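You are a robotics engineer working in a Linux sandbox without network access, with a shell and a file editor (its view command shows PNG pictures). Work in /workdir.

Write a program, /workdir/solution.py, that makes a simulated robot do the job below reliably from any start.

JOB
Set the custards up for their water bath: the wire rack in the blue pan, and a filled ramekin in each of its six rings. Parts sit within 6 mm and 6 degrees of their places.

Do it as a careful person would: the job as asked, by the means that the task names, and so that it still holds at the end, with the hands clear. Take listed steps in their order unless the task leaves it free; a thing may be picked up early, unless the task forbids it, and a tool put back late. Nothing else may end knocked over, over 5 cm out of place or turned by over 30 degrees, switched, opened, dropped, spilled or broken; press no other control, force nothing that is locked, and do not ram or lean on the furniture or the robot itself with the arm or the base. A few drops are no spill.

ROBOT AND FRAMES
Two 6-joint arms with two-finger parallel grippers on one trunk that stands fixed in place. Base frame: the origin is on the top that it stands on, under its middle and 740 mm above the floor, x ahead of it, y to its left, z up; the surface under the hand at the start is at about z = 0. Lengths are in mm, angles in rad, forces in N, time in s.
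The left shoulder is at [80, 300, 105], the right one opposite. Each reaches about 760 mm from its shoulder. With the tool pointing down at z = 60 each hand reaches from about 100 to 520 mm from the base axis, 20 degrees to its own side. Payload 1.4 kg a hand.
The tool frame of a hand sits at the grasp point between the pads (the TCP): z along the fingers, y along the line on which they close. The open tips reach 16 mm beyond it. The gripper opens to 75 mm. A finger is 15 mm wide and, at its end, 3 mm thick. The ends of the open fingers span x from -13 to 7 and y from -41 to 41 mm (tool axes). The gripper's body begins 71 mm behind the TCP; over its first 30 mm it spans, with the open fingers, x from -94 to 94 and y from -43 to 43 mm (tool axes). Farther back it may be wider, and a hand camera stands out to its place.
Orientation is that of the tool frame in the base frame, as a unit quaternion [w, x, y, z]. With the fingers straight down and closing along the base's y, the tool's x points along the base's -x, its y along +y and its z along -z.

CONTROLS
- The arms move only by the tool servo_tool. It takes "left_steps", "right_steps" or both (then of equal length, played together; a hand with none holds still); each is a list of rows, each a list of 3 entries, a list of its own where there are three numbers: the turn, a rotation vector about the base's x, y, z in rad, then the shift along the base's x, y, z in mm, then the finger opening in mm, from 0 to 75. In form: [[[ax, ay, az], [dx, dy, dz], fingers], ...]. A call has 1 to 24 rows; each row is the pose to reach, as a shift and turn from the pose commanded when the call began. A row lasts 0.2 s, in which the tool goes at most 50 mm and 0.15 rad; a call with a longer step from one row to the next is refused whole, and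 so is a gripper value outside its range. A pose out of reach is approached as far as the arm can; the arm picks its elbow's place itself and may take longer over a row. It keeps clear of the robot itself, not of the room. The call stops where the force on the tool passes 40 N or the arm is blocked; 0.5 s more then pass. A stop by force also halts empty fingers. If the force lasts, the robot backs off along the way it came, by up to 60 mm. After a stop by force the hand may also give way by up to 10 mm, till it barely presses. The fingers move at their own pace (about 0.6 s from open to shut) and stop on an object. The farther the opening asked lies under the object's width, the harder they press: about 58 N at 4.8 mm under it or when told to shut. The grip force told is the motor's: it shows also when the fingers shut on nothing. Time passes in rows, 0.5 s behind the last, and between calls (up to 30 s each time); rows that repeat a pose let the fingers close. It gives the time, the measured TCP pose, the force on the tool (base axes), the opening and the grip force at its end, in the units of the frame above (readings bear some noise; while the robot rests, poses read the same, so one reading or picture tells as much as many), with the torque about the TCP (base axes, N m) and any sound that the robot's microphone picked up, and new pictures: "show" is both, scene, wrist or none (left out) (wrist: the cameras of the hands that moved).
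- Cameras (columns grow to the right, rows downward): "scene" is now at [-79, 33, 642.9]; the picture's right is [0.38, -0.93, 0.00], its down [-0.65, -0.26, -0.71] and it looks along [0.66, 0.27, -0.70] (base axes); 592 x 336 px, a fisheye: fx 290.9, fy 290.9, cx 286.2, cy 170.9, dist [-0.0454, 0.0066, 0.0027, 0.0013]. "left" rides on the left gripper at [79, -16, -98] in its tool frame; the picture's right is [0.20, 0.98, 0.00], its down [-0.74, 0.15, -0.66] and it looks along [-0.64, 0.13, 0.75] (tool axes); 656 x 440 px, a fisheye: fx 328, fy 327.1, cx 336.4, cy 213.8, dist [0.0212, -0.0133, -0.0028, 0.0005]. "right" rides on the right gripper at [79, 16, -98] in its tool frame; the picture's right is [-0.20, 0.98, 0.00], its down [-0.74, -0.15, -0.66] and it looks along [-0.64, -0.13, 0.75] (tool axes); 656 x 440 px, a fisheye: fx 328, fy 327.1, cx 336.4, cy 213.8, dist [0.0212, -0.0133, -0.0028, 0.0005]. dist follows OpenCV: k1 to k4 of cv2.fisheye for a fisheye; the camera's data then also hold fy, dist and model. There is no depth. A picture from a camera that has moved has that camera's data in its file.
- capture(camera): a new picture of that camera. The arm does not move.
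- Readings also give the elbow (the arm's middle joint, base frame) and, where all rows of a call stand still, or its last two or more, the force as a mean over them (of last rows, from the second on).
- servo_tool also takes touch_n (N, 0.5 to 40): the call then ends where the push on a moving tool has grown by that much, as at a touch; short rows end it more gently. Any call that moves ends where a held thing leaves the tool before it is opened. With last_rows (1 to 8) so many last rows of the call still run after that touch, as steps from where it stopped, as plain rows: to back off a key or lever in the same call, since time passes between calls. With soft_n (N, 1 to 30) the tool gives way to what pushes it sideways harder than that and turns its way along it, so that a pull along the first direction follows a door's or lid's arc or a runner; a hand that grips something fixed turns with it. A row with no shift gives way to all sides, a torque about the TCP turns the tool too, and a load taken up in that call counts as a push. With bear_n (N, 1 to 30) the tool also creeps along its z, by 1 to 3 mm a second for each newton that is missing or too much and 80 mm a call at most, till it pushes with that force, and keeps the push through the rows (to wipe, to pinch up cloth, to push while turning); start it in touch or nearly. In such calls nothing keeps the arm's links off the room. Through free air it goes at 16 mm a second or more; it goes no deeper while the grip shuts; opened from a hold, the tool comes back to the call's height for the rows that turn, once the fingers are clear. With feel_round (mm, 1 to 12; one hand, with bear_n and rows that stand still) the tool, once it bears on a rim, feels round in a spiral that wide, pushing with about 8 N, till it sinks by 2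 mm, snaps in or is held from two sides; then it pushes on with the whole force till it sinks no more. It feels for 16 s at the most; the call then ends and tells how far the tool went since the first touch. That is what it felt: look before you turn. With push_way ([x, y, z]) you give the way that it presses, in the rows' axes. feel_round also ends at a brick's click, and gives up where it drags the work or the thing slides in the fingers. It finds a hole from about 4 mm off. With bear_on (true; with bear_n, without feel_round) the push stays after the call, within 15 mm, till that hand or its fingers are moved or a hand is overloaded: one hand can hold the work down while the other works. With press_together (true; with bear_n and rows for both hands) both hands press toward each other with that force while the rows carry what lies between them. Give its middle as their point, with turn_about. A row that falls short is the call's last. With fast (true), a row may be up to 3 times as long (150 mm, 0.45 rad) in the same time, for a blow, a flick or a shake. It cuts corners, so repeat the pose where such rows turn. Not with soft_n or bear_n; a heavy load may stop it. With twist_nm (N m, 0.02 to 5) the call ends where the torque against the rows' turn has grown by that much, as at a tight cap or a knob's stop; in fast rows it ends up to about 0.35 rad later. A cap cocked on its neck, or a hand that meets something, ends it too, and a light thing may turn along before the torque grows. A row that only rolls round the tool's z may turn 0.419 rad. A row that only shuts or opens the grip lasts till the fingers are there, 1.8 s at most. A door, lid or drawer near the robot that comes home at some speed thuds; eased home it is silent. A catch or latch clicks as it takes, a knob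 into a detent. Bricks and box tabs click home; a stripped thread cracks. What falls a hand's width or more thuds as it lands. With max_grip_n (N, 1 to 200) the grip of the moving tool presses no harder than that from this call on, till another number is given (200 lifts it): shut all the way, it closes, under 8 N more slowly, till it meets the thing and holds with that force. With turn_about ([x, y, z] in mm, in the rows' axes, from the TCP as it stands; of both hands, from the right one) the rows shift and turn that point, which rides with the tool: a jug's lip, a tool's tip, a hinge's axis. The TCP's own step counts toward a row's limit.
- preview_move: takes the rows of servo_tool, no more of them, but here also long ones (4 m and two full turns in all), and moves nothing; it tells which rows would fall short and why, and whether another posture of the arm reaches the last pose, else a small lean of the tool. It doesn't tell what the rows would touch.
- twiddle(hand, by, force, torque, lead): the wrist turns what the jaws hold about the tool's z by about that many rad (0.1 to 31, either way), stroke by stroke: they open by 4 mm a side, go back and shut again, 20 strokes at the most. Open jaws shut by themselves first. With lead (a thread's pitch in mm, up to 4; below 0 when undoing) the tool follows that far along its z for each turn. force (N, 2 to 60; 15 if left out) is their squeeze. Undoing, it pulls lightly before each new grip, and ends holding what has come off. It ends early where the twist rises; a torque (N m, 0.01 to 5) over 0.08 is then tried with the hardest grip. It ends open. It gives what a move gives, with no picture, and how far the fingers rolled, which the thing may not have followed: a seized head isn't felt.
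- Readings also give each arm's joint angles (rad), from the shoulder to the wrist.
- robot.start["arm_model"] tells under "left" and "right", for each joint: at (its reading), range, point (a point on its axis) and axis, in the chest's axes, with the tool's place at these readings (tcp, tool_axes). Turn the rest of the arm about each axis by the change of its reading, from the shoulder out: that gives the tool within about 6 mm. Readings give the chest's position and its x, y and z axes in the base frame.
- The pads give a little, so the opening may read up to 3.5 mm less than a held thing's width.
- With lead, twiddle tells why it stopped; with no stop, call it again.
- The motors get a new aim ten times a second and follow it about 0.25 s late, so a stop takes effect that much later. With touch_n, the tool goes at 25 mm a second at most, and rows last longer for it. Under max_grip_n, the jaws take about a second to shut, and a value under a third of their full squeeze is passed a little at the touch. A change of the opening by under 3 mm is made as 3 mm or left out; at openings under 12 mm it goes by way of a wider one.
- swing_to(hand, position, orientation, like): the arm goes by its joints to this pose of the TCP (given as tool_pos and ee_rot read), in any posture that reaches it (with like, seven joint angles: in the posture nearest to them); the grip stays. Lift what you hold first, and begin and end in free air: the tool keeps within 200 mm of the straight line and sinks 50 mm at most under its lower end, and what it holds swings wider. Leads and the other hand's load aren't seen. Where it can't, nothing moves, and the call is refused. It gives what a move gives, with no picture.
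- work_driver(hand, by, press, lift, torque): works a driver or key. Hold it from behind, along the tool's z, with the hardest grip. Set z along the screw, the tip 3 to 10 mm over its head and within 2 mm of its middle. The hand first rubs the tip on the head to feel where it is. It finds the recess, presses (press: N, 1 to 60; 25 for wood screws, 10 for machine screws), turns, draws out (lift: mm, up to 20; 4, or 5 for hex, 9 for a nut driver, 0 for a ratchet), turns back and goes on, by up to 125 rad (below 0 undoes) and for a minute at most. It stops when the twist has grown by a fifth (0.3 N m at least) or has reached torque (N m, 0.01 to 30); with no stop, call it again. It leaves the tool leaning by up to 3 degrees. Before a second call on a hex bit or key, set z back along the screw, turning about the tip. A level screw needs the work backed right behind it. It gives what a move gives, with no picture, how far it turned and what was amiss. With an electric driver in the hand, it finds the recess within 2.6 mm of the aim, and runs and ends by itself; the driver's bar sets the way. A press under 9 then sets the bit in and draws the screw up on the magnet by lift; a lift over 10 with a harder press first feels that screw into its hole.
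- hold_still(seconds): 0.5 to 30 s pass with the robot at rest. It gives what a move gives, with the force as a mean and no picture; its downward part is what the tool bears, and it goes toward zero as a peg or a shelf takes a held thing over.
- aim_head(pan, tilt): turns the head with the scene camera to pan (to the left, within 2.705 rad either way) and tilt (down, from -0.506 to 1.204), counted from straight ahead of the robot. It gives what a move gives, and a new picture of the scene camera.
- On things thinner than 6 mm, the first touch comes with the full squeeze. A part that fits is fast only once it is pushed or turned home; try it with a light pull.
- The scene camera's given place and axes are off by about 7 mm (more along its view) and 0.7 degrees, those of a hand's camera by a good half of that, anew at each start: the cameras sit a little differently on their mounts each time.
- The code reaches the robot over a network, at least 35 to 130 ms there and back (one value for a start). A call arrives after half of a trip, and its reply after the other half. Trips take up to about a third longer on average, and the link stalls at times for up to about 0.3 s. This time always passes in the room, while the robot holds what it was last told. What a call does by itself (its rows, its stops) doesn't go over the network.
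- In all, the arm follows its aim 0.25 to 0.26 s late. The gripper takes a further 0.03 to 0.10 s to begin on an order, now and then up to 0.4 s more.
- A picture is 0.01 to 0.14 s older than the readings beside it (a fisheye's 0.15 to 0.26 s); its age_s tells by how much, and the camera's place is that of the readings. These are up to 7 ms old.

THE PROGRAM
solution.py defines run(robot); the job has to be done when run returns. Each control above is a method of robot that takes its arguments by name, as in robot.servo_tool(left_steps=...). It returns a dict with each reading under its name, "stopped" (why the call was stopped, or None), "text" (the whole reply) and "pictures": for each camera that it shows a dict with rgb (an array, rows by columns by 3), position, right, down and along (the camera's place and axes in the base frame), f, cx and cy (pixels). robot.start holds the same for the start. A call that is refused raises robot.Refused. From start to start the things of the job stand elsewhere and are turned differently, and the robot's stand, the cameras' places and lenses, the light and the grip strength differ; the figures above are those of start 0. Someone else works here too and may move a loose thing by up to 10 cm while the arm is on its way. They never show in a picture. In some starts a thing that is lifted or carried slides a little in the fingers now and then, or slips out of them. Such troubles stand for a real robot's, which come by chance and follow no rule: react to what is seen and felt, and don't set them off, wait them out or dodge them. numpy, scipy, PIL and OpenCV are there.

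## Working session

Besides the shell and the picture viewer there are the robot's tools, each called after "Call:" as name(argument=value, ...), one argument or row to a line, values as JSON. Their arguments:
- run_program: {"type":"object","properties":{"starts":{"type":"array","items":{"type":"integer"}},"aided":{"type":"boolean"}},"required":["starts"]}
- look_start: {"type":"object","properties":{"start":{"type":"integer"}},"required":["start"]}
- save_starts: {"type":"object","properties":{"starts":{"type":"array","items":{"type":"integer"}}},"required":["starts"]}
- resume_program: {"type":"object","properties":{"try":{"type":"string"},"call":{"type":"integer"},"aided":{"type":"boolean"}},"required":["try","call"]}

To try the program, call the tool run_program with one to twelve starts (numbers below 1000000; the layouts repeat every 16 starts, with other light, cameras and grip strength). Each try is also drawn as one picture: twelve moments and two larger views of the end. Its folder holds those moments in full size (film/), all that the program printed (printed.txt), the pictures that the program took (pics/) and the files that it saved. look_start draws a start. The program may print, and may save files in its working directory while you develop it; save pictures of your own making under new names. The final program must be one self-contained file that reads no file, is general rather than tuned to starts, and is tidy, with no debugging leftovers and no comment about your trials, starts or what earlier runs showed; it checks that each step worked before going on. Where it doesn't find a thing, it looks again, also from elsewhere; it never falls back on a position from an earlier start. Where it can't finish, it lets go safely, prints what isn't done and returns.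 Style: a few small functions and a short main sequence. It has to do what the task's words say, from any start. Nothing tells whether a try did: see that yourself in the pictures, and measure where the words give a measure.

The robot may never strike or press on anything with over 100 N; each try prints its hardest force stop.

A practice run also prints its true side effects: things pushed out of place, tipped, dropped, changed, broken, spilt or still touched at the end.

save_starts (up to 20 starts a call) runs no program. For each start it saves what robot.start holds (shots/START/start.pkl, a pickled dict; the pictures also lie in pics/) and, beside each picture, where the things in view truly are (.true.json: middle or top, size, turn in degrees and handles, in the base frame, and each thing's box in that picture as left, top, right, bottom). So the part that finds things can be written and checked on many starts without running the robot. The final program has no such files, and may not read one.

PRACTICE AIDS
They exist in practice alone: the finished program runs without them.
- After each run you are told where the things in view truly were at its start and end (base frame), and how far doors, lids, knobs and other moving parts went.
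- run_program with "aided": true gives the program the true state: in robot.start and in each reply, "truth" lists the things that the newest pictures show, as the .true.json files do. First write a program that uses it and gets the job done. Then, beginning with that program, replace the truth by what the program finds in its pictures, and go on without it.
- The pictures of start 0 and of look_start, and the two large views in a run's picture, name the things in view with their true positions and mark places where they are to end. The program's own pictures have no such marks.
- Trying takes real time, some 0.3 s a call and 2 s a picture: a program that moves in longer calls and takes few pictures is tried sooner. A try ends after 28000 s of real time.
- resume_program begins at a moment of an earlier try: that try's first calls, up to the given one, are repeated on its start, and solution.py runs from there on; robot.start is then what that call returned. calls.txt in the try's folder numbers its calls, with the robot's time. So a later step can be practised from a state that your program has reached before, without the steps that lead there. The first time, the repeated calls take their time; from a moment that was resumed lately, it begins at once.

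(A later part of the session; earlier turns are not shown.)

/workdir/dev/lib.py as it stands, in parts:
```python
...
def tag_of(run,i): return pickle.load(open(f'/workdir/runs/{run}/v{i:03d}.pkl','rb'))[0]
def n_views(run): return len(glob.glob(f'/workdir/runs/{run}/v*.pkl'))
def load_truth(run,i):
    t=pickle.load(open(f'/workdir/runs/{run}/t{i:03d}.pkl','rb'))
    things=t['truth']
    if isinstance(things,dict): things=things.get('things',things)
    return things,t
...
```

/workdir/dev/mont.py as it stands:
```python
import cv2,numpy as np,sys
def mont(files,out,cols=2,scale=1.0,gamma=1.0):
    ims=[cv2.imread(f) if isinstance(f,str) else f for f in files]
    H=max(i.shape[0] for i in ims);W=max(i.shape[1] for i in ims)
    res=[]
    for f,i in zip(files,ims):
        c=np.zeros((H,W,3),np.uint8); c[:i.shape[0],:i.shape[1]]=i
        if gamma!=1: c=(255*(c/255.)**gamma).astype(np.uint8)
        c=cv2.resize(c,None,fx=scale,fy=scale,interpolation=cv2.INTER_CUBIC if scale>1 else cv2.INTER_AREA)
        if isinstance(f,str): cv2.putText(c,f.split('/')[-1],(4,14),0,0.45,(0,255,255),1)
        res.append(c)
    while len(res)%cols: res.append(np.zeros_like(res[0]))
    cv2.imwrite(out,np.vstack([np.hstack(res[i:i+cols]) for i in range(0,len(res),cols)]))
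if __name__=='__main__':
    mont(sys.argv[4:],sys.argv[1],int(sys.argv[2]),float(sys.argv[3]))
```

```bash
cd /workdir && cat src/p1_geom.py src/p3_arm.py
```

```text
"""Set the wire rack in the blue pan, then a filled ramekin in each of its six rings.

The head camera tells roughly where things are. Every grasp and every setting down is
steered by the hand's camera, which fits outline models of the things to its pictures.
Lengths are in mm, angles in degrees unless named otherwise; poses are 4 x 4 matrices.
"""
from collections import namedtuple
from functools import partial
from itertools import product

import cv2
import numpy as np
from scipy.optimize import least_squares
from scipy.spatial.transform import Rotation

UP = np.array([0.0, 0.0, 1.0])

# Ramekin: the origin is in the middle of its rim.
RIM_R, BEAD_R, CUP_H, TAPER = 44.2, 2.0, 49.0, 5.0
FOOT_R, FOOT_DEPTH, CUSTARD_R, CUSTARD_DEPTH = 40.7, 44.3, 35.9, 16.5
# Rack and pan: the origin is under the middle, x runs along the long side.
RING_R, RING_Z, BAR_Z, HANDLE_X, HANDLE_Z = 44.75, 28.3, 8.7, 156.0, 88.0
RINGS = [np.array([x, y, 0.0]) for y in (54.0, -54.0) for x in (-108.0, 0.0, 108.0)]
SEAT_Z = 57.7
PAN_X, PAN_Y, PAN_H, PAN_FLANGE, PAN_FLOOR = 173.0, 118.0, 50.0, 8.0, 3.5


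# ---------------------------------------------------------------- geometry

def unit(v):
    return v / (np.linalg.norm(v, axis=-1, keepdims=True) + 1e-12)


def turn(vector):
    """Pose that turns by a rotation vector given in degrees."""
    pose = np.eye(4)
    pose[:3, :3] = cv2.Rodrigues(np.radians(np.asarray(vector, float)))[0]
    return pose


def shift(vector):
    pose = np.eye(4)
    pose[:3, 3] = vector
    return pose


def frame(position, axes):
    pose = shift(position)
    pose[:3, :3] = Rotation.from_matrix(np.transpose(axes)).as_matrix()
    return pose


def inverse(pose):
    return np.linalg.inv(pose)


def apply(pose, points):
    return np.asarray(points) @ pose[:3, :3].T + pose[:3, 3]


def rotation_of(pose):
    return Rotation.from_matrix(pose[:3, :3]).as_rotvec(degrees=True)


def nudged(pose, step):
    """The pose turned about its origin by step[:3] and shifted by step[3:], in base axes."""
    return shift(pose[:3, 3] + step[3:]) @ turn(step[:3]) @ shift(-pose[:3, 3]) @ pose


def step_between(start, end):
    return np.r_[rotation_of(end @ inverse(start)), end[:3, 3] - start[:3, 3]]


def level_pose(position, yaw=0.0):
    return shift(position) @ turn(UP * yaw)


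def bearing(vector):
    return np.degrees(np.arctan2(vector[1], vector[0]))


def heading_of(pose):
    return bearing(pose[:3, 0])


def facing(pose, heading, period=0.01):
    """The pose turned about its own z, by a multiple of the period, to face the heading."""
    angle = bearing(pose[:3, :3].T @ turn(UP * heading)[:3, 0])
    return pose @ turn(UP * period * round(angle / period))


def levelled(pose, height):
    return level_pose([*pose[:2, 3], height], heading_of(pose))


def tilt_of(pose):
    return np.degrees(np.arccos(np.clip(pose[2, 2], -1, 1)))


def gap(a, b):
    """Distance between two poses seen from above."""
    return np.linalg.norm(a[:2, 3] - b[:2, 3])


def box_distance(x, y, half_x, half_y):
    return np.maximum(np.abs(x) - half_x, np.abs(y) - half_y)


def polyline(corners, spacing):
    """Points along a line through the corners, and its direction at each."""
    points, along = [], []
    for a, b in zip(np.array(corners[:-1], float), np.array(corners[1:], float)):
        n = max(1, round(np.linalg.norm(b - a) / spacing))
        points.append(a + np.outer((np.arange(n) + 0.5) / n, b - a))
        along.append(np.tile(unit(b - a), (n, 1)))
    return np.vstack(points), np.vstack(along)


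def circle(radius, centre, n=48):
    a = np.arange(n) * 2 * np.pi / n
    return radius * np.c_[np.cos(a), np.sin(a), 0 * a] + centre, np.c_[-np.sin(a), np.cos(a), 0 * a]


def joined(curves):
    return tuple(np.vstack(part) for part in zip(*curves))



# ---------------------------------------------------------------- the arms

JOINTS = [0, 1, 3, 4, 5, 6]
POINTING_DOWN = turn([0, 180, 0])
TRAVEL_Z = 150.0
MM_PER_DEGREE = np.array([3, 3, 3, 1, 1, 1])

# A thing seen in the tool frame, the true height of its origin if known, and whether
# it is the thing of the sighting before.
Sighting = namedtuple("Sighting", "joints pose height again")


class Arm:
    """One arm, its camera, and a running estimate of how far its joints' readings are off."""

    def __init__(self, robot, side):
        self.robot, self.side, self.reading = robot, side, robot.start
        model, chest = robot.start["arm_model"][side], robot.start["chest position"]
        self.rest, self.limits = (np.degrees(model[key])[JOINTS] for key in ("at", "range"))
        self.axes = unit(np.array(model["axis"])[JOINTS])
        self.points = np.array(model["point"])[JOINTS] + chest
        self.rest_tool = frame(np.add(model["tcp"], chest), model["tool_axes"])
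        self.base = shift(self.points[0] * [1, 1, 0])
        self.errors = np.zeros(9)
        self.sightings = []
        self.opening = min(self.width, 75.0)
        self.cruise = TRAVEL_Z   # height at which the empty hand travels
        self.held = np.eye(4)    # pose of what the hand holds, in the tool frame
        self.trail = []          # poses that it was taken to since it was grasped
        self.mount = self.measure_mount(robot.start["pictures"][side])

    @property
    def joints(self):
        return np.degrees(self.reading[self.side + "_joint angles"])[JOINTS]

    @property
    def width(self):
        return self.reading[self.side + "_grip_width"]

    @property
    def holds(self):
        return self.opening == 0 and self.width > 1.5

    @property
    def tool(self):
        return self.true_tool(self.joints, self.errors)

    @property
    def load(self):
        """The pose of what the hand holds; of the tool, if it holds nothing."""
        return self.tool @ self.held

    def bearing_to(self, pose):
        return bearing(pose[:3, 3] - self.base[:3, 3])

    def chain(self, joints):
        """The tool's pose at these joint angles, and how it changes with each of them."""
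        pose, points, axes = np.eye(4), [], []
        for point, axis, angle in zip(self.points, self.axes, joints - self.rest):
            points.append(apply(pose, point))
            axes.append(pose[:3, :3] @ axis)
            link = turn(axis * angle)
            link[:3, 3] = point - link[:3, :3] @ point
            pose = pose @ link
        pose = pose @ self.rest_tool
        return pose, np.hstack([axes, np.radians(np.cross(axes, pose[:3, 3] - points))]).T

    def true_tool(self, joints, errors):
        return shift(errors[6:]) @ self.chain(joints + errors[:6])[0]

    def solve(self, pose, joints=None, margin=0.5):
        """Joint readings that bring the tool to the pose or near it, and the miss that is left."""
        if joints is None:
            joints = self.rest + np.eye(6)[0] * self.axes[0, 2] * self.bearing_to(pose)
        low, high = self.limits[:, 0] + margin, self.limits[:, 1] - margin
        for _ in range(25):
            reached, slope = self.chain(joints + self.errors[:6])
            miss = step_between(shift(self.errors[6:]) @ reached, pose) * MM_PER_DEGREE
            if np.linalg.norm(miss) < 0.05:
                break
            slope, damping = slope * MM_PER_DEGREE[:, None], 0.01 + 0.02 * np.linalg.norm(miss)
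            for _ in range(2):
                step = np.linalg.solve(slope.T @ slope + damping * np.eye(6), slope.T @ miss)
                slope[:, np.where(step < 0, joints <= low, joints >= high)] = 0
            joints = np.clip(joints + step * min(1, 30 / (np.abs(step).max() + 1e-9)), low, high)
        return joints, np.linalg.norm(miss)

    def reaches(self, pose):
        """Whether the arm takes the pose with ease; the straighter its elbow, the less its wrist bends."""
        joints, miss = self.solve(pose, margin=3.0)
        return miss < 0.5 and joints[3] + self.errors[3] < min(70 + 0.28 * joints[2], 88)

    def measure_mount(self, picture):
        """The camera's pose in the tool frame, from where its picture shows the fingers."""
        view = View(picture)
        guesses = [shift(along * view.pose[:3, 2]) @ self.tool for along in (-12, -4, 4, 12)]
        fingers = best_fit(view, lambda eye: finger_outline(self.width), guesses, (0.3, 0.3, 15, 15), 4)
        return inverse(fingers.pose if fingers.match > 0.5 else self.tool) @ view.pose

    def look(self):
        """A picture from the hand, taken once the arm has come to rest."""
        before = self.tool  # dev
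        self.reading = self.robot.hold_still(seconds=0.5)
        if np.abs(step_between(before, self.tool)).max() > 0.5: note("CREPT", step_between(before, self.tool))  # dev
        view = View(self.robot.capture(camera=self.side)["pictures"][self.side], self.tool @ self.mount)
        hide_fingers(view, self.tool, self.width)
        return view

    def learn(self, pose, height, again):
        """Refine the joints' errors from a level thing just seen; gives its corrected pose."""
        seen = inverse(self.tool) @ pose
        self.sightings.append(Sighting(self.joints, seen, height, again))

        def misfit(errors):
            poses = [self.true_tool(s.joints, errors) @ s.pose for s in self.sightings]
            terms = [errors[:6] / [1.5, 1.5, 1.5, 3, 3, 3],
                     (self.true_tool(self.rest, errors) - self.rest_tool)[:3, 3] / 5]
            for s, now, before in zip(self.sightings, poses, poses[:1] + poses):
                terms.append(np.arcsinh(np.r_[np.degrees(now[:2, 2]) / 0.6, (now[2, 3] - s.height) / 2]))
                if s.again:
                    terms.append(np.arcsinh(step_between(before, now)[2:5] / [0.6, 2.5, 2.5]))
            return np.concatenate(terms)

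        self.errors = least_squares(misfit, self.errors, max_nfev=30).x
        note("learn", self.side, self.errors, p6(self.tool @ seen))  # dev
        return self.tool @ seen

    def send(self, steps):
        rows = [[np.radians(step[:3]).tolist(), step[3:].tolist(), self.opening] for step in steps]
        self.reading = self.robot.servo_tool(**{self.side + "_steps": rows})
        if self.reading["stopped"]:
            raise Trouble(self.reading["stopped"])

    def play(self, path):
        """Drive through these joint readings, a row each; if the hand stays far behind, stop pressing."""
        poses = [self.chain(joints)[0] for joints in [self.joints, *path]]
        for first in range(0, len(path), 24):
            self.send([step_between(poses[first], pose) for pose in poses[first + 1:first + 25]])
        lag = step_between(poses[-1], self.chain(self.joints)[0])
        behind = np.linalg.norm(lag[3:] * [1, 1, 0.5])
        if behind > 14:
            self.send([lag * share for share in eased(np.linalg.norm(lag * MM_PER_DEGREE) / 15)])
        if behind > 28:
            raise Trouble("the hand is held up")

    def move(self, pose, pace=25.0):
        """Take the load straight to the pose, by at most pace mm a row."""
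        start = self.load
        self.trail.append(start)
        step = step_between(start, pose)
        length = max(np.linalg.norm(step[3:]), np.linalg.norm(step[:3]) * 6)
        path = [self.joints]
        for share in eased(length / pace):
            path.append(self.solve(nudged(start, step * share) @ inverse(self.held), path[-1])[0])
        self.play(path[1:])

    def settle(self, pose, pace=15.0, within=2.0):
        """Move to the pose, then take up what the soft joints leave over; gives the step that is still missing."""
        self.move(pose, pace)
        pushed = np.zeros(6)
        for _ in range(3):
            miss = step_between(self.load, pose)
            pushed += 0.7 * miss
            if np.linalg.norm(miss * [2, 2, 2, 1, 1, 1]) < within or np.hypot(*pushed[3:5]) > 10:
                break
            self.move(nudged(self.load, 0.7 * miss))
        return step_between(self.load, pose)

    def swing(self, pose):
        """Take the empty hand to the pose by turning the joints evenly."""
        start, end = self.joints, self.solve(pose)[0]
        probe = [self.chain(joints)[0] for joints in np.linspace(start, end, 9)]
        steps = np.array([step_between(a, b) for a, b in zip(probe, probe[1:])])
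        rows = 8 * max(np.linalg.norm(steps[:, :3], axis=1).max() / 7.5, np.linalg.norm(steps[:, 3:], axis=1).max() / 44)
        self.play([start + (end - start) * share for share in eased(rows)])

    def set_fingers(self, opening):
        self.opening, self.held, self.trail = opening, np.eye(4), []
        self.play([self.joints] * 4)


def eased(rows):
    """Shares of a way, a row each, that start and end gently and never step over 1 / rows."""
    count = int(np.ceil(rows)) + 2
    steps = np.minimum(np.minimum(np.arange(count), np.arange(count)[::-1]) + 1, 3.0)
    return np.r_[np.cumsum(steps) / steps.sum(), 1.0]
```

```bash
cd /workdir && ls runs | tail -30 && ls dev && cat dev/drop.py dev/dropcup.py dev/lib.py dev/v.py dev/build.py && ls runs/035_start116 | head
```

```text
033_start1014
033_start1015
033_start2016
033_start3025
033_start4034
033_start5043
033_start6052
033_start7061
033_start8070
033_start9079
034_start100
034_start101
034_start102
034_start103
034_start104
034_start105
034_start106
034_start107
034_start108
034_start109
034_start110
034_start111
035_start112
035_start113
035_start114
035_start115
035_start116
035_start117
035_start118
035_start119
base.py
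bias.py
build.py
cam.py
cover.py
cover2.py
cupm.py
drift.py
drop.py
dropcup.py
droprack.py
e1.py
e2.py
e3.py
e4.py
ed.py
final.py
fing.pkl
fingerfit.py
kin.py
lagcum.py
lagstats.py
lib.py
margins.py
measure.py
mont.py
obs.pkl
onlyrack.py
plan2.py
probe_body.py
rackfit.py
rackposes.pkl
rackposes2.pkl
rackstats.py
ramfit.py
reach3.py
resume.py
score.py
show.py
t1.py
t10.py
t11.py
t12.py
t13.py
t14.py
t15.py
t16.py
t17.py
t18.py
t19.py
t2.py
t20.py
t21.py
t22.py
t23.py
t24.py
t25.py
t26.py
t27.py
t28.py
t29.py
t3.py
t30.py
t31.py
t32.py
t33.py
t34.py
t35.py
t36.py
t37.py
t38.py
t39.py
t4.py
t40.py
t41.py
t42.py
t43.py
t44.py
t45.py
t46.py
t47.py
t48.py
t49.py
t5.py
t50.py
t6.py
t7.py
t8.py
t9.py
tail.py
v.py
wriststats.py

# deliberate drops along the way, for testing the recovery
_DROP = dict(left=0, todo=None, gone=0.0, rng=None)
_MAX_SETBACKS = 16
_plain_play, _plain_grasp = Arm.play, grasp
def grasp(arm, thing, pose, grip, opening):
    if _DROP["rng"] is None:
        _DROP["rng"] = np.random.default_rng(int(abs(arm.robot.start["left_contact_force"][0] * 1000 + arm.robot.start["right_tool_pos"][2] * 10)) + _SALT)
        _DROP["left"] = _N_DROPS
    _DROP["todo"] = None
    _plain_grasp(arm, thing, pose, grip, opening)
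    rng = _DROP["rng"]
    if thing.name == _DROP_WHAT and _DROP["left"] > 0 and rng.random() < _P_DROP:
        _DROP.update(todo=rng.uniform(*_DROP_RANGE), gone=0.0)
def _dropping_play(self, path):
    if _DROP["todo"] is None or not self.holds: return _plain_play(self, path)
    last = self.load
    for k, joints in enumerate(path):
        now = self.true_tool(joints, self.errors) @ self.held
        _DROP["gone"] += np.linalg.norm(step_between(last, now)[2:] * [2, 1, 1, 1]); last = now
        if _DROP["gone"] > _DROP["todo"]:
            _DROP["todo"] = None; _DROP["left"] -= 1
            _plain_play(self, path[:k + 1])
            note("DROP", self.side, p6(self.load))
            held, self.opening = self.held, 46.0 if _DROP_WHAT == "rack" else 14.0
            _plain_play(self, [self.joints] * 4)
            self.held = np.eye(4)
            self.move(shift(UP * 12) @ self.tool)
            if _DROP_WHAT != "rack":
                self.opening = 0; _plain_play(self, [self.joints] * 4)
            raise Trouble("dropped on purpose")
    _plain_play(self, path)
Arm.play = _dropping_play
_SALT, _N_DROPS, _DROP_WHAT, _P_DROP, _DROP_RANGE = 0, 5, "ramekin", 0.55, (90, 560)
import sys,pickle,json,glob
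sys.path.insert(0,'/workdir/dev')
for f in sorted(glob.glob('/workdir/src/p*.py')): exec(compile(open(f).read(),f,'exec'))
from mont import mont
np.set_printoptions(suppress=True,linewidth=200,precision=2)
def read_pose(st,h):
    q=st[h+'_ee_rot']; P=shift(st[h+'_tool_pos']); P[:3,:3]=Rotation.from_quat([*q[1:],q[0]]).as_matrix(); return P
def overlay(view,items,sc=1,mask=True):
    im=(255*(view.rgb[:,:,::-1]/255)**.75).astype(np.uint8)
    if mask: im[view.clear==0]//=2
    im=cv2.resize(im,None,fx=sc,fy=sc,interpolation=cv2.INTER_CUBIC)
    for outline,pose,*col in items:
        for p in outline(apply(inverse(pose),view.eye)):
            for u in (view.pixels(apply(pose,p.points))+.5)*sc-.5: cv2.circle(im,(int(round(u[0])),int(round(u[1]))),1,col[0] if col else (0,255,0) if p.probe is not custard_probe else (255,0,0),-1)
    return im
def truth0(s):
    th={}
    for c in ['scene','left','right']:
        for t in json.load(open(f'/workdir/shots/{s}/pics/000_{c}.true.json'))['things']: th[(t['name'],tuple(t['centre']))]=t
    return list(th.values())

def note(*a): print(*[round(float(x),2) if isinstance(x,(float,np.floating)) else x for x in a])
def snap(*a): pass
def p6(P): return np.r_[P[:3,3],np.degrees(P[:2,2]),bearing(P[:3,0])]
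def load_view(run,i):
    tag,rgb,pose,focal,centre,lens,clear,poses=pickle.load(open(f'/workdir/runs/{run}/v{i:03d}.pkl','rb'))
    v=View(dict(rgb=cv2.imdecode(rgb,1),f=focal[0],fy=focal[1],cx=centre[0],cy=centre[1],dist=lens[:4][::-1]),pose); v.clear=cv2.imdecode(clear,0); return v,poses
import os
def tag_of(run,i): return pickle.load(open(f'/workdir/runs/{run}/v{i:03d}.pkl','rb'))[0]
def n_views(run): return len(glob.glob(f'/workdir/runs/{run}/v*.pkl'))
def load_truth(run,i):
    t=pickle.load(open(f'/workdir/runs/{run}/t{i:03d}.pkl','rb'))
    things=t['truth']
    if isinstance(things,dict): things=things.get('things',things)
    return things,t
def true_pose(t):
    c=np.array(t['centre'],float)
    dz={'enamel pan':-25,'wire rack':-47.3,'filled ramekin':24.5}[t['name']]
    return level_pose(c+UP*dz,t['yaw'])
class FakeRobot:
    def __init__(self,s): self.start=pickle.load(open(f'/workdir/shots/{s%16}/start.pkl','rb'))
def arm_at(run,i,side):
    s=int(run.split('start')[1]); arm=Arm(FakeRobot(s),side); th,t=load_truth(run,i)
    tool,held,mount,width,joints,errors=t['arms'][side]
    arm.held,arm.mount,arm.errors=held,mount,errors; arm.reading=dict(arm.reading)
    j=np.zeros(7); j[JOINTS]=np.radians(joints); arm.reading[side+'_joint angles']=j; arm.reading[side+'_grip_width']=width
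    return arm
import sys; sys.path.insert(0,'/workdir/dev')
from mont import *
run,cols,scale=sys.argv[1],int(sys.argv[2]),float(sys.argv[3])
mont([cv2.imread(f'/workdir/runs/{run}/v{int(i):03d}.jpg') for i in sys.argv[4:]],'/workdir/pics/a.png',cols,scale)
import sys,glob,re
src=''.join(open(f).read() for f in sorted(glob.glob('/workdir/src/p*.py')))
if sys.argv[1:]==['final']:
    src=''.join(l for l in src.splitlines(True) if not l.rstrip().endswith('# dev'))
else:
    src+=open('/workdir/dev/tail.py').read()+''.join(open(f).read() for f in sys.argv[1:])
open('/workdir/solution.py','w').write(src); compile(src,'solution.py','exec'); print(len(src.splitlines()),'lines')
calls.txt
film
film.png
log.txt
pics
printed.txt
solution.py
t000.pkl
t001.pkl
t002.pkl
```

```bash
cd /workdir && grep -n -E "SETBACK|DROP|cup\?|RING|BARE|FILL" runs/035_start116/log.txt | tail -90
```

```text
775:RING 4 0.44 74 [ -0.8 -13.6   9.6] 0.68
776:   cup? 0.93 106 [343.6 227.9  69.5  30.   14.9  -3.3]
777:   cup? 0.93 94 [334.9 330.6  63.   -0.    1.2   0. ]
778:   cup? 0.93 60 [440.6 223.6  64.2  -0.8   1.   -0. ]
779:   cup? 0.7 41 [426.4 191.7  51.    6.6   1.2   0. ]
781:FILL 4 [343.6 227.9  69.5  30.   14.9  -3.3]
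783:   cup? 0.96 125 [334.  330.   62.5  -2.2  -2.4  -0. ]
784:   cup? 0.93 94 [453.7 340.3  49.4  -5.6  -0.5   0. ]
785:   cup? 0.68 70 [331.9 235.1 103.8  21.   13.4  -2.8]
786:   cup? 0.95 56 [459.8 105.6  48.   -4.4   0.9   0.1]
787:   cup? 0.96 43 [445.  225.8  62.2   0.    1.1   0. ]
788:   cup? 0.93 91 [455.  338.1  49.2  -4.   -4.   -0.1]
789:   cup? 0.96 44 [451.7 222.4  56.3  -0.9  -0.2  -0. ]
791:SETBACK 824.7 a ramekin is not where it was seen
796:RING 4 0.3 48 [-2.   1.9 -1.4] 0.24
797:   cup? 0.97 128 [336.6 331.1  61.7   0.4   0.6   0. ]
798:   cup? 0.98 52 [446.9 224.7  60.4  -0.1   0.9   0. ]
800:BARE 4 0.06 2
801:SETBACK 829.4 cannot tell whether ring 5 is empty
806:RING 4 0.38 66 [  0.8 -13.5   4.3] 0.35
807:   cup? 0.97 124 [334.1 329.   62.1  -2.1  -2.5  -0. ]
808:   cup? 0.98 45 [444.2 224.4  62.2   0.1   0.7  -0. ]
809:   cup? 0.96 43 [444.3 223.9  62.1   0.1   0.5   0. ]
811:BARE 4 0.22 8
812:SETBACK 833.9 cannot tell whether ring 5 is empty
818:RING 4 0.44 74 [ -0.6 -13.9  10.2] 0.52
819:   cup? 0.9 101 [344.1 228.3  70.   29.8  14.9  -3.3]
820:   cup? 0.94 95 [335.3 330.9  63.4  -0.2   1.3   0. ]
821:   cup? 0.9 65 [438.5 224.9  64.6  -2.7   0.4  -0.1]
823:FILL 4 [344.1 228.3  70.   29.8  14.9  -3.3]
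825:   cup? 0.98 125 [333.9 330.3  62.1  -2.3  -2.3  -0. ]
826:   cup? 0.89 85 [454.5 341.1  48.3  -5.6  -0.6   0. ]
827:   cup? 0.7 71 [331.6 235.5 103.5  21.1  13.4  -2.8]
828:   cup? 0.96 54 [459.8 106.3  47.6  -4.6   1.    0.1]
829:   cup? 0.98 43 [445.6 226.2  61.   -0.2   1.    0. ]
830:   cup? 0.96 43 [456.2 223.1  51.7  -2.1  -0.3   0. ]
831:   cup? 0.92 85 [453.3 339.7  51.4  -2.6  -0.1  -0. ]
833:SETBACK 842.6 a ramekin is not where it was seen
838:RING 4 0.29 46 [-1.9  2.2 -0.8] 0.18
839:   cup? 0.99 128 [336.3 331.2  60.8   0.2   0.6   0. ]
840:   cup? 0.94 50 [447.  224.4  58.7   0.3   0.1  -0. ]
842:BARE 4 0.07 2
843:SETBACK 847.4 cannot tell whether ring 5 is empty
848:RING 4 0.38 66 [  0.5 -12.7   3.2] 0.12
849:   cup? 0.98 129 [334.6 328.5  61.5  -2.3  -2.4  -0. ]
850:   cup? 0.98 45 [444.5 225.8  61.5  -0.1   4.8   0. ]
851:   cup? 0.93 41 [444.3 223.4  62.2   0.1   0.8  -0. ]
853:BARE 4 0.26 10
854:SETBACK 852.1 cannot tell whether ring 5 is empty
859:RING 4 0.43 73 [ -4.  -14.5   9.9] 1.14
860:   cup? 0.94 108 [343.5 228.3  70.   30.   14.9  -3.3]
861:   cup? 0.93 91 [334.7 331.   63.2  -0.1   1.3  -0. ]
862:   cup? 0.96 62 [440.  224.5  64.3  -2.3   2.3   0. ]
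864:FILL 4 [343.5 228.3  70.   30.   14.9  -3.3]
866:   cup? 0.98 127 [333.8 330.4  62.   -2.4  -2.4  -0. ]
867:   cup? 0.92 91 [453.1 340.3  49.4  -5.   -0.6  -0. ]
868:   cup? 0.97 56 [459.8 105.3  46.8  -4.4   0.8   0.1]
869:   cup? 0.91 41 [444.2 225.9  62.1   0.1   0.3   0. ]
870:   cup? 0.93 43 [444.2 225.3  62.2   0.1  -0.2   0. ]
871:   cup? 0.93 89 [452.8 339.2  51.1  -3.1  -0.8  -0. ]
873:SETBACK 860.8 a ramekin is not where it was seen
878:RING 4 0.28 45 [-1.8  1.8 -0.8] 0.11
879:   cup? 0.98 128 [336.8 331.9  60.9   0.    0.6   0. ]
880:   cup? 0.96 50 [446.5 224.7  60.2   0.8   0.2  -0. ]
882:BARE 4 0.06 2
883:SETBACK 865.1 cannot tell whether ring 5 is empty
888:RING 4 0.37 65 [  0.7 -11.6   2.1] 0.11
889:   cup? 0.98 128 [334.  328.5  61.6  -2.2  -2.3  -0. ]
890:   cup? 0.98 43 [443.4 224.2  62.2  -0.2   0.3   0. ]
891:   cup? 0.98 43 [443.1 223.6  62.5   0.    0.1   0. ]
893:BARE 4 0.22 8
894:SETBACK 869.7 cannot tell whether ring 5 is empty
899:RING 4 0.46 78 [ -0.4 -14.4  10.7] 0.51
900:   cup? 0.96 112 [343.9 227.9  70.1  30.   14.9  -3.3]
901:   cup? 0.92 94 [335.  330.5  63.5  -0.    1.5  -0. ]
902:   cup? 0.93 61 [440.  224.1  64.9  -2.2   2.1  -0. ]
904:FILL 4 [343.9 227.9  70.1  30.   14.9  -3.3]
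906:   cup? 0.98 125 [334.  330.4  62.1  -2.5  -2.1  -0. ]
907:   cup? 0.92 89 [454.1 340.9  48.7  -5.8  -0.3   0. ]
908:   cup? 0.68 68 [331.1 232.7 105.7  20.7  12.3  -2.6]
909:   cup? 0.96 54 [460.5 105.4  47.   -4.5   0.9   0.1]
910:   cup? 0.93 42 [445.3 226.4  61.5  -0.4   0.9   0. ]
911:   cup? 0.93 89 [454.2 339.1  51.   -2.2  -1.6  -0.2]
912:   cup? 0.91 41 [444.8 225.9  62.   -0.3   0.6   0. ]
914:SETBACK 878.3 a ramekin is not where it was seen
919:RING 4 0.27 45 [-1.8  1.7 -1.1] 0.24
920:   cup? 0.99 127 [336.6 331.1  61.6   0.2   0.7   0. ]
921:   cup? 0.94 49 [447.  224.2  60.4  -0.1   0.8  -0. ]
923:BARE 4 0.07 2
924:SETBACK 882.9 cannot tell whether ring 5 is empty
```

```bash
cd /workdir && python3 - <<'E'
import sys; sys.path.insert(0,'dev')
from lib import *
for run in ('035_start116','035_start115'):
    n=n_views(run); print(run,n)
    print([(i,tag_of(run,i)) for i in range(n-16,n)])
    th,t=load_truth(run,n-1)
    for x in th: print(x)
E
grep -n -E "DROP|SETBACK" runs/035_start115/log.txt | head -30; grep -n -E "DROP|SETBACK" runs/035_start116/log.txt | head -14; cat dev/tail.py dev/resume.py
```

```text
035_start116 199
[(183, 'seated'), (184, 'cups'), (185, 'cups'), (186, 'rack'), (187, 'seated'), (188, 'cups'), (189, 'rack'), (190, 'seated'), (191, 'cups'), (192, 'rack'), (193, 'seated'), (194, 'cups'), (195, 'cups'), (196, 'rack'), (197, 'seated'), (198, 'cups')]
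{'name': 'enamel pan', 'centre': [389.0, 224.0, 25.0], 'size': [336.0, 226.0, 50.0], 'yaw': -90.0, 'tilt': 0, 'foot_top_z': [0.0, 50.0]}
{'name': 'wire rack', 'centre': [390.0, 222.0, 51.0], 'size': [325.0, 210.0, 94.0], 'yaw': -90.0, 'tilt': 0, 'foot_top_z': [4.0, 99.0], 'handles': [[389.0, 378.0, 92.0], [390.0, 66.0, 92.0]]}
{'name': 'filled ramekin', 'centre': [447.0, 115.0, 37.0], 'size': [88.0, 88.0, 49.0], 'yaw': -1.0, 'tilt': 0, 'foot_top_z': [13.0, 62.0]}
{'name': 'filled ramekin', 'centre': [332.0, 220.0, 49.0], 'size': [88.0, 88.0, 49.0], 'yaw': 127.0, 'tilt': 35, 'foot_top_z': [-2.0, 99.0]}
{'name': 'filled ramekin', 'centre': [539.0, -187.0, 30.0], 'size': [88.0, 88.0, 49.0], 'yaw': 67.0, 'tilt': 8, 'foot_top_z': [-3.0, 62.0]}
{'name': 'filled ramekin', 'centre': [444.0, 330.0, 37.0], 'size': [88.0, 88.0, 49.0], 'yaw': 164.0, 'tilt': 0, 'foot_top_z': [13.0, 62.0]}
{'name': 'filled ramekin', 'centre': [445.0, 222.0, 37.0], 'size': [88.0, 88.0, 49.0], 'yaw': 73.0, 'tilt': 0, 'foot_top_z': [13.0, 62.0]}
{'name': 'filled ramekin', 'centre': [336.0, 330.0, 37.0], 'size': [88.0, 88.0, 49.0], 'yaw': 12.0, 'tilt': 0, 'foot_top_z': [13.0, 62.0]}
{'name': 'bath leaflet', 'centre': [627.0, 212.0, 133.0], 'size': [420.0, 193.0, 265.0], 'yaw': -91.0, 'tilt': 0, 'foot_top_z': [0.0, 265.0]}
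{'name': 'ramekin board', 'centre': [339.0, -102.0, 5.0], 'size': [210.0, 325.0, 10.0], 'yaw': -88.0, 'tilt': 0, 'foot_top_z': [0.0, 10.0]}
035_start115 223
[(207, 'seated'), (208, 'cups'), (209, 'cups'), (210, 'rack'), (211, 'seated'), (212, 'cups'), (213, 'rack'), (214, 'seated'), (215, 'cups'), (216, 'rack'), (217, 'seated'), (218, 'cups'), (219, 'cups'), (220, 'rack'), (221, 'seated'), (222, 'cups')]
{'name': 'enamel pan', 'centre': [390.0, 240.0, 25.0], 'size': [336.0, 226.0, 50.0], 'yaw': -91.0, 'tilt': 0, 'foot_top_z': [0.0, 50.0]}
{'name': 'wire rack', 'centre': [396.0, 246.0, 51.0], 'size': [325.0, 210.0, 94.0], 'yaw': -91.0, 'tilt': 0, 'foot_top_z': [4.0, 99.0], 'handles': [[398.0, 402.0, 92.0], [394.0, 90.0, 92.0]]}
{'name': 'filled ramekin', 'centre': [449.0, 137.0, 37.0], 'size': [88.0, 88.0, 49.0], 'yaw': -49.0, 'tilt': 0, 'foot_top_z': [13.0, 62.0]}
{'name': 'filled ramekin', 'centre': [345.0, 355.0, 37.0], 'size': [88.0, 88.0, 49.0], 'yaw': -81.0, 'tilt': 0, 'foot_top_z': [13.0, 62.0]}
{'name': 'filled ramekin', 'centre': [509.0, -221.0, 34.0], 'size': [88.0, 88.0, 49.0], 'yaw': 65.0, 'tilt': 0, 'foot_top_z': [10.0, 59.0]}
{'name': 'filled ramekin', 'centre': [452.0, 353.0, 37.0], 'size': [88.0, 88.0, 49.0], 'yaw': 42.0, 'tilt': 0, 'foot_top_z': [13.0, 62.0]}
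{'name': 'filled ramekin', 'centre': [338.0, 246.0, 48.0], 'size': [88.0, 88.0, 49.0], 'yaw': 73.0, 'tilt': 40, 'foot_top_z': [-10.0, 106.0]}
{'name': 'filled ramekin', 'centre': [451.0, 245.0, 37.0], 'size': [88.0, 88.0, 49.0], 'yaw': -64.0, 'tilt': 0, 'foot_top_z': [13.0, 62.0]}
{'name': 'bath leaflet', 'centre': [623.0, 230.0, 133.0], 'size': [420.0, 193.0, 265.0], 'yaw': -90.0, 'tilt': 0, 'foot_top_z': [0.0, 265.0]}
{'name': 'ramekin board', 'centre': [356.0, -106.0, 5.0], 'size': [210.0, 325.0, 10.0], 'yaw': -94.0, 'tilt': 0, 'foot_top_z': [0.0, 10.0]}
87:SETBACK 111.4 the rack does not sit in the middle of the pan
142:SETBACK 182.0 the rack does not sit in the middle of the pan
349:DROP left [295.8 199.1 131.6  -0.    0.  -24.5]
353:SETBACK 411.4 dropped on purpose
434:SETBACK 509.4 the hand is held up
491:SETBACK 585.1 the hand is held up
594:SETBACK 726.4 the hand is held up
647:DROP left [ 177.2  -20.   137.5   -1.1   -1.2 -109.8]
651:SETBACK 802.7 dropped on purpose
989:SETBACK 1144.5 cannot tell whether ring 5 is empty
1009:SETBACK 1153.3 a ramekin is not where it was seen
1020:SETBACK 1158.1 cannot tell whether ring 5 is empty
1031:SETBACK 1162.3 cannot tell whether ring 5 is empty
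1049:SETBACK 1171.1 a ramekin is not where it was seen
1059:SETBACK 1175.7 cannot tell whether ring 5 is empty
1070:SETBACK 1180.0 cannot tell whether ring 5 is empty
1088:SETBACK 1188.8 a ramekin is not where it was seen
1098:SETBACK 1193.9 cannot tell whether ring 5 is empty
356:DROP left [377.9 145.9 156.5   0.3  -0.1 -13.2]
360:SETBACK 399.4 dropped on purpose
405:DROP left [400.  135.3 154.9   0.4  -0.5   3.9]
409:SETBACK 439.8 dropped on purpose
446:DROP left [318.7 175.3 160.6  -0.4  -0.9 -25.1]
450:SETBACK 476.2 dropped on purpose
619:DROP left [293.5 187.7 155.2  -0.5   0.3 -25.9]
623:SETBACK 661.5 dropped on purpose
770:SETBACK 816.2 cannot tell whether ring 5 is empty
791:SETBACK 824.7 a ramekin is not where it was seen
801:SETBACK 829.4 cannot tell whether ring 5 is empty
812:SETBACK 833.9 cannot tell whether ring 5 is empty
833:SETBACK 842.6 a ramekin is not where it was seen
843:SETBACK 847.4 cannot tell whether ring 5 is empty


import pickle as _pk
np.set_printoptions(suppress=True, linewidth=200, precision=1)
_LOG = open("log.txt", "w"); _N = [0]; _VIEWS = []
def note(*a):
    print(*[round(float(x), 2) if isinstance(x, (float, np.floating)) else x for x in a], file=_LOG, flush=True)
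def p6(P):
    return np.r_[P[:3, 3], np.degrees(P[:2, 2]), bearing(P[:3, 0])]
def snap(tag, view, items=()):
    im = (255 * (view.rgb[:, :, ::-1] / 255) ** .75).astype(np.uint8)
    im[view.clear == 0] = im[view.clear == 0] * .6
    for outline, pose in items:
        for p in outline(apply(inverse(pose), view.eye)):
            if len(p.points):
                for u in view.pixels(apply(pose, p.points)):
                    if np.abs(u).max() < 2000: cv2.circle(im, (int(round(u[0])), int(round(u[1]))), 1, (0, 255, 0), -1)
    cv2.putText(im, f"{_N[0]} {tag}", (4, 14), 0, .5, (0, 255, 255), 1)
    cv2.imwrite(f"v{_N[0]:03d}.jpg", im, [1, 85]); note("  snap", _N[0], tag)
    _pk.dump((tag, cv2.imencode(".png", view.rgb)[1], view.pose, view.focal, view.centre, view.lens, cv2.imencode(".png", view.clear)[1], [p for o, p in items]), open(f"v{_N[0]:03d}.pkl", "wb"))
    _pk.dump(_TRUTH[0], open(f"t{_N[0]:03d}.pkl", "wb"))
    _N[0] += 1
_play = Arm.play
def _logged_play(self, path):
    try: _play(self, path)
    finally:
        r = self.reading
        extra = [l[:160] for l in r["text"].split("\n") if any(w in l for w in ("reach", "sound", "heard", "slip", "meet", "thud"))]
        note("    .", self.side[0], "t", r["time_s"], "n", len(path), "at", self.load[:3, 3], "miss", step_between(self.chain(path[-1])[0], self.chain(self.joints)[0]), "F", r[self.side + "_contact_force"], "w", self.width, r["stopped"] or "", extra or "")
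Arm.play = _logged_play

_TRUTH = [None]
class _Spy:
    def __init__(self, robot): self._r = robot
    def __getattr__(self, name):
        thing = getattr(self._r, name)
        if name not in ("capture", "aim_head"): return thing
        def call(**k):
            r = thing(**k); _TRUTH[0] = dict(truth=r.get("truth"), arms={a.side: (a.tool, a.held, a.mount, a.width, a.joints, a.errors) for a in _ARMS}, camera=k.get("camera", "scene")); return r
        return call
_ARMS = []
_init = Arm.__init__
def _spied_init(self, robot, side): _init(self, robot, side); _ARMS.append(self)
Arm.__init__ = _spied_init
_SETBACKS = [0]; _MAX_SETBACKS = 7
_note = note
def note(*a):
    _note(*a)
    if a and isinstance(a[0], str) and a[0] == "SETBACK":
        _SETBACKS[0] += 1
        if _SETBACKS[0] >= _MAX_SETBACKS: raise SystemExit("too many setbacks")
_run = run
def run(robot): _run(_Spy(robot))

_Spy_getattr = _Spy.__getattr__
def run(robot):
    spy = _Spy(robot)
    if "arm_model" not in robot.start or "left" not in robot.start.get("pictures", {}):
        start = dict(_pk.load(open('/workdir/shots/2/start.pkl', 'rb')))
        r = robot.servo_tool(left_steps=[[[0, 0, 0], [0, 0, 60 * k / 6], 60] for k in (1, 2, 3, 4, 5, 6, 6)])
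        r = robot.hold_still(seconds=1)
        start.update({k: v for k, v in r.items() if k != "pictures"})
        start["pictures"] = {s: robot.capture(camera=s)["pictures"][s] for s in ("left", "right")}
        spy.start = start
    _run(spy)
```

```bash
cd /workdir && python3 dev/v.py 035_start116 3 1 184 185 188 191 195 198 && cp pics/a.png pics/b.png && python3 dev/v.py 035_start115 3 1 208 209 212 215 218 219
```

```text
(no output)
```

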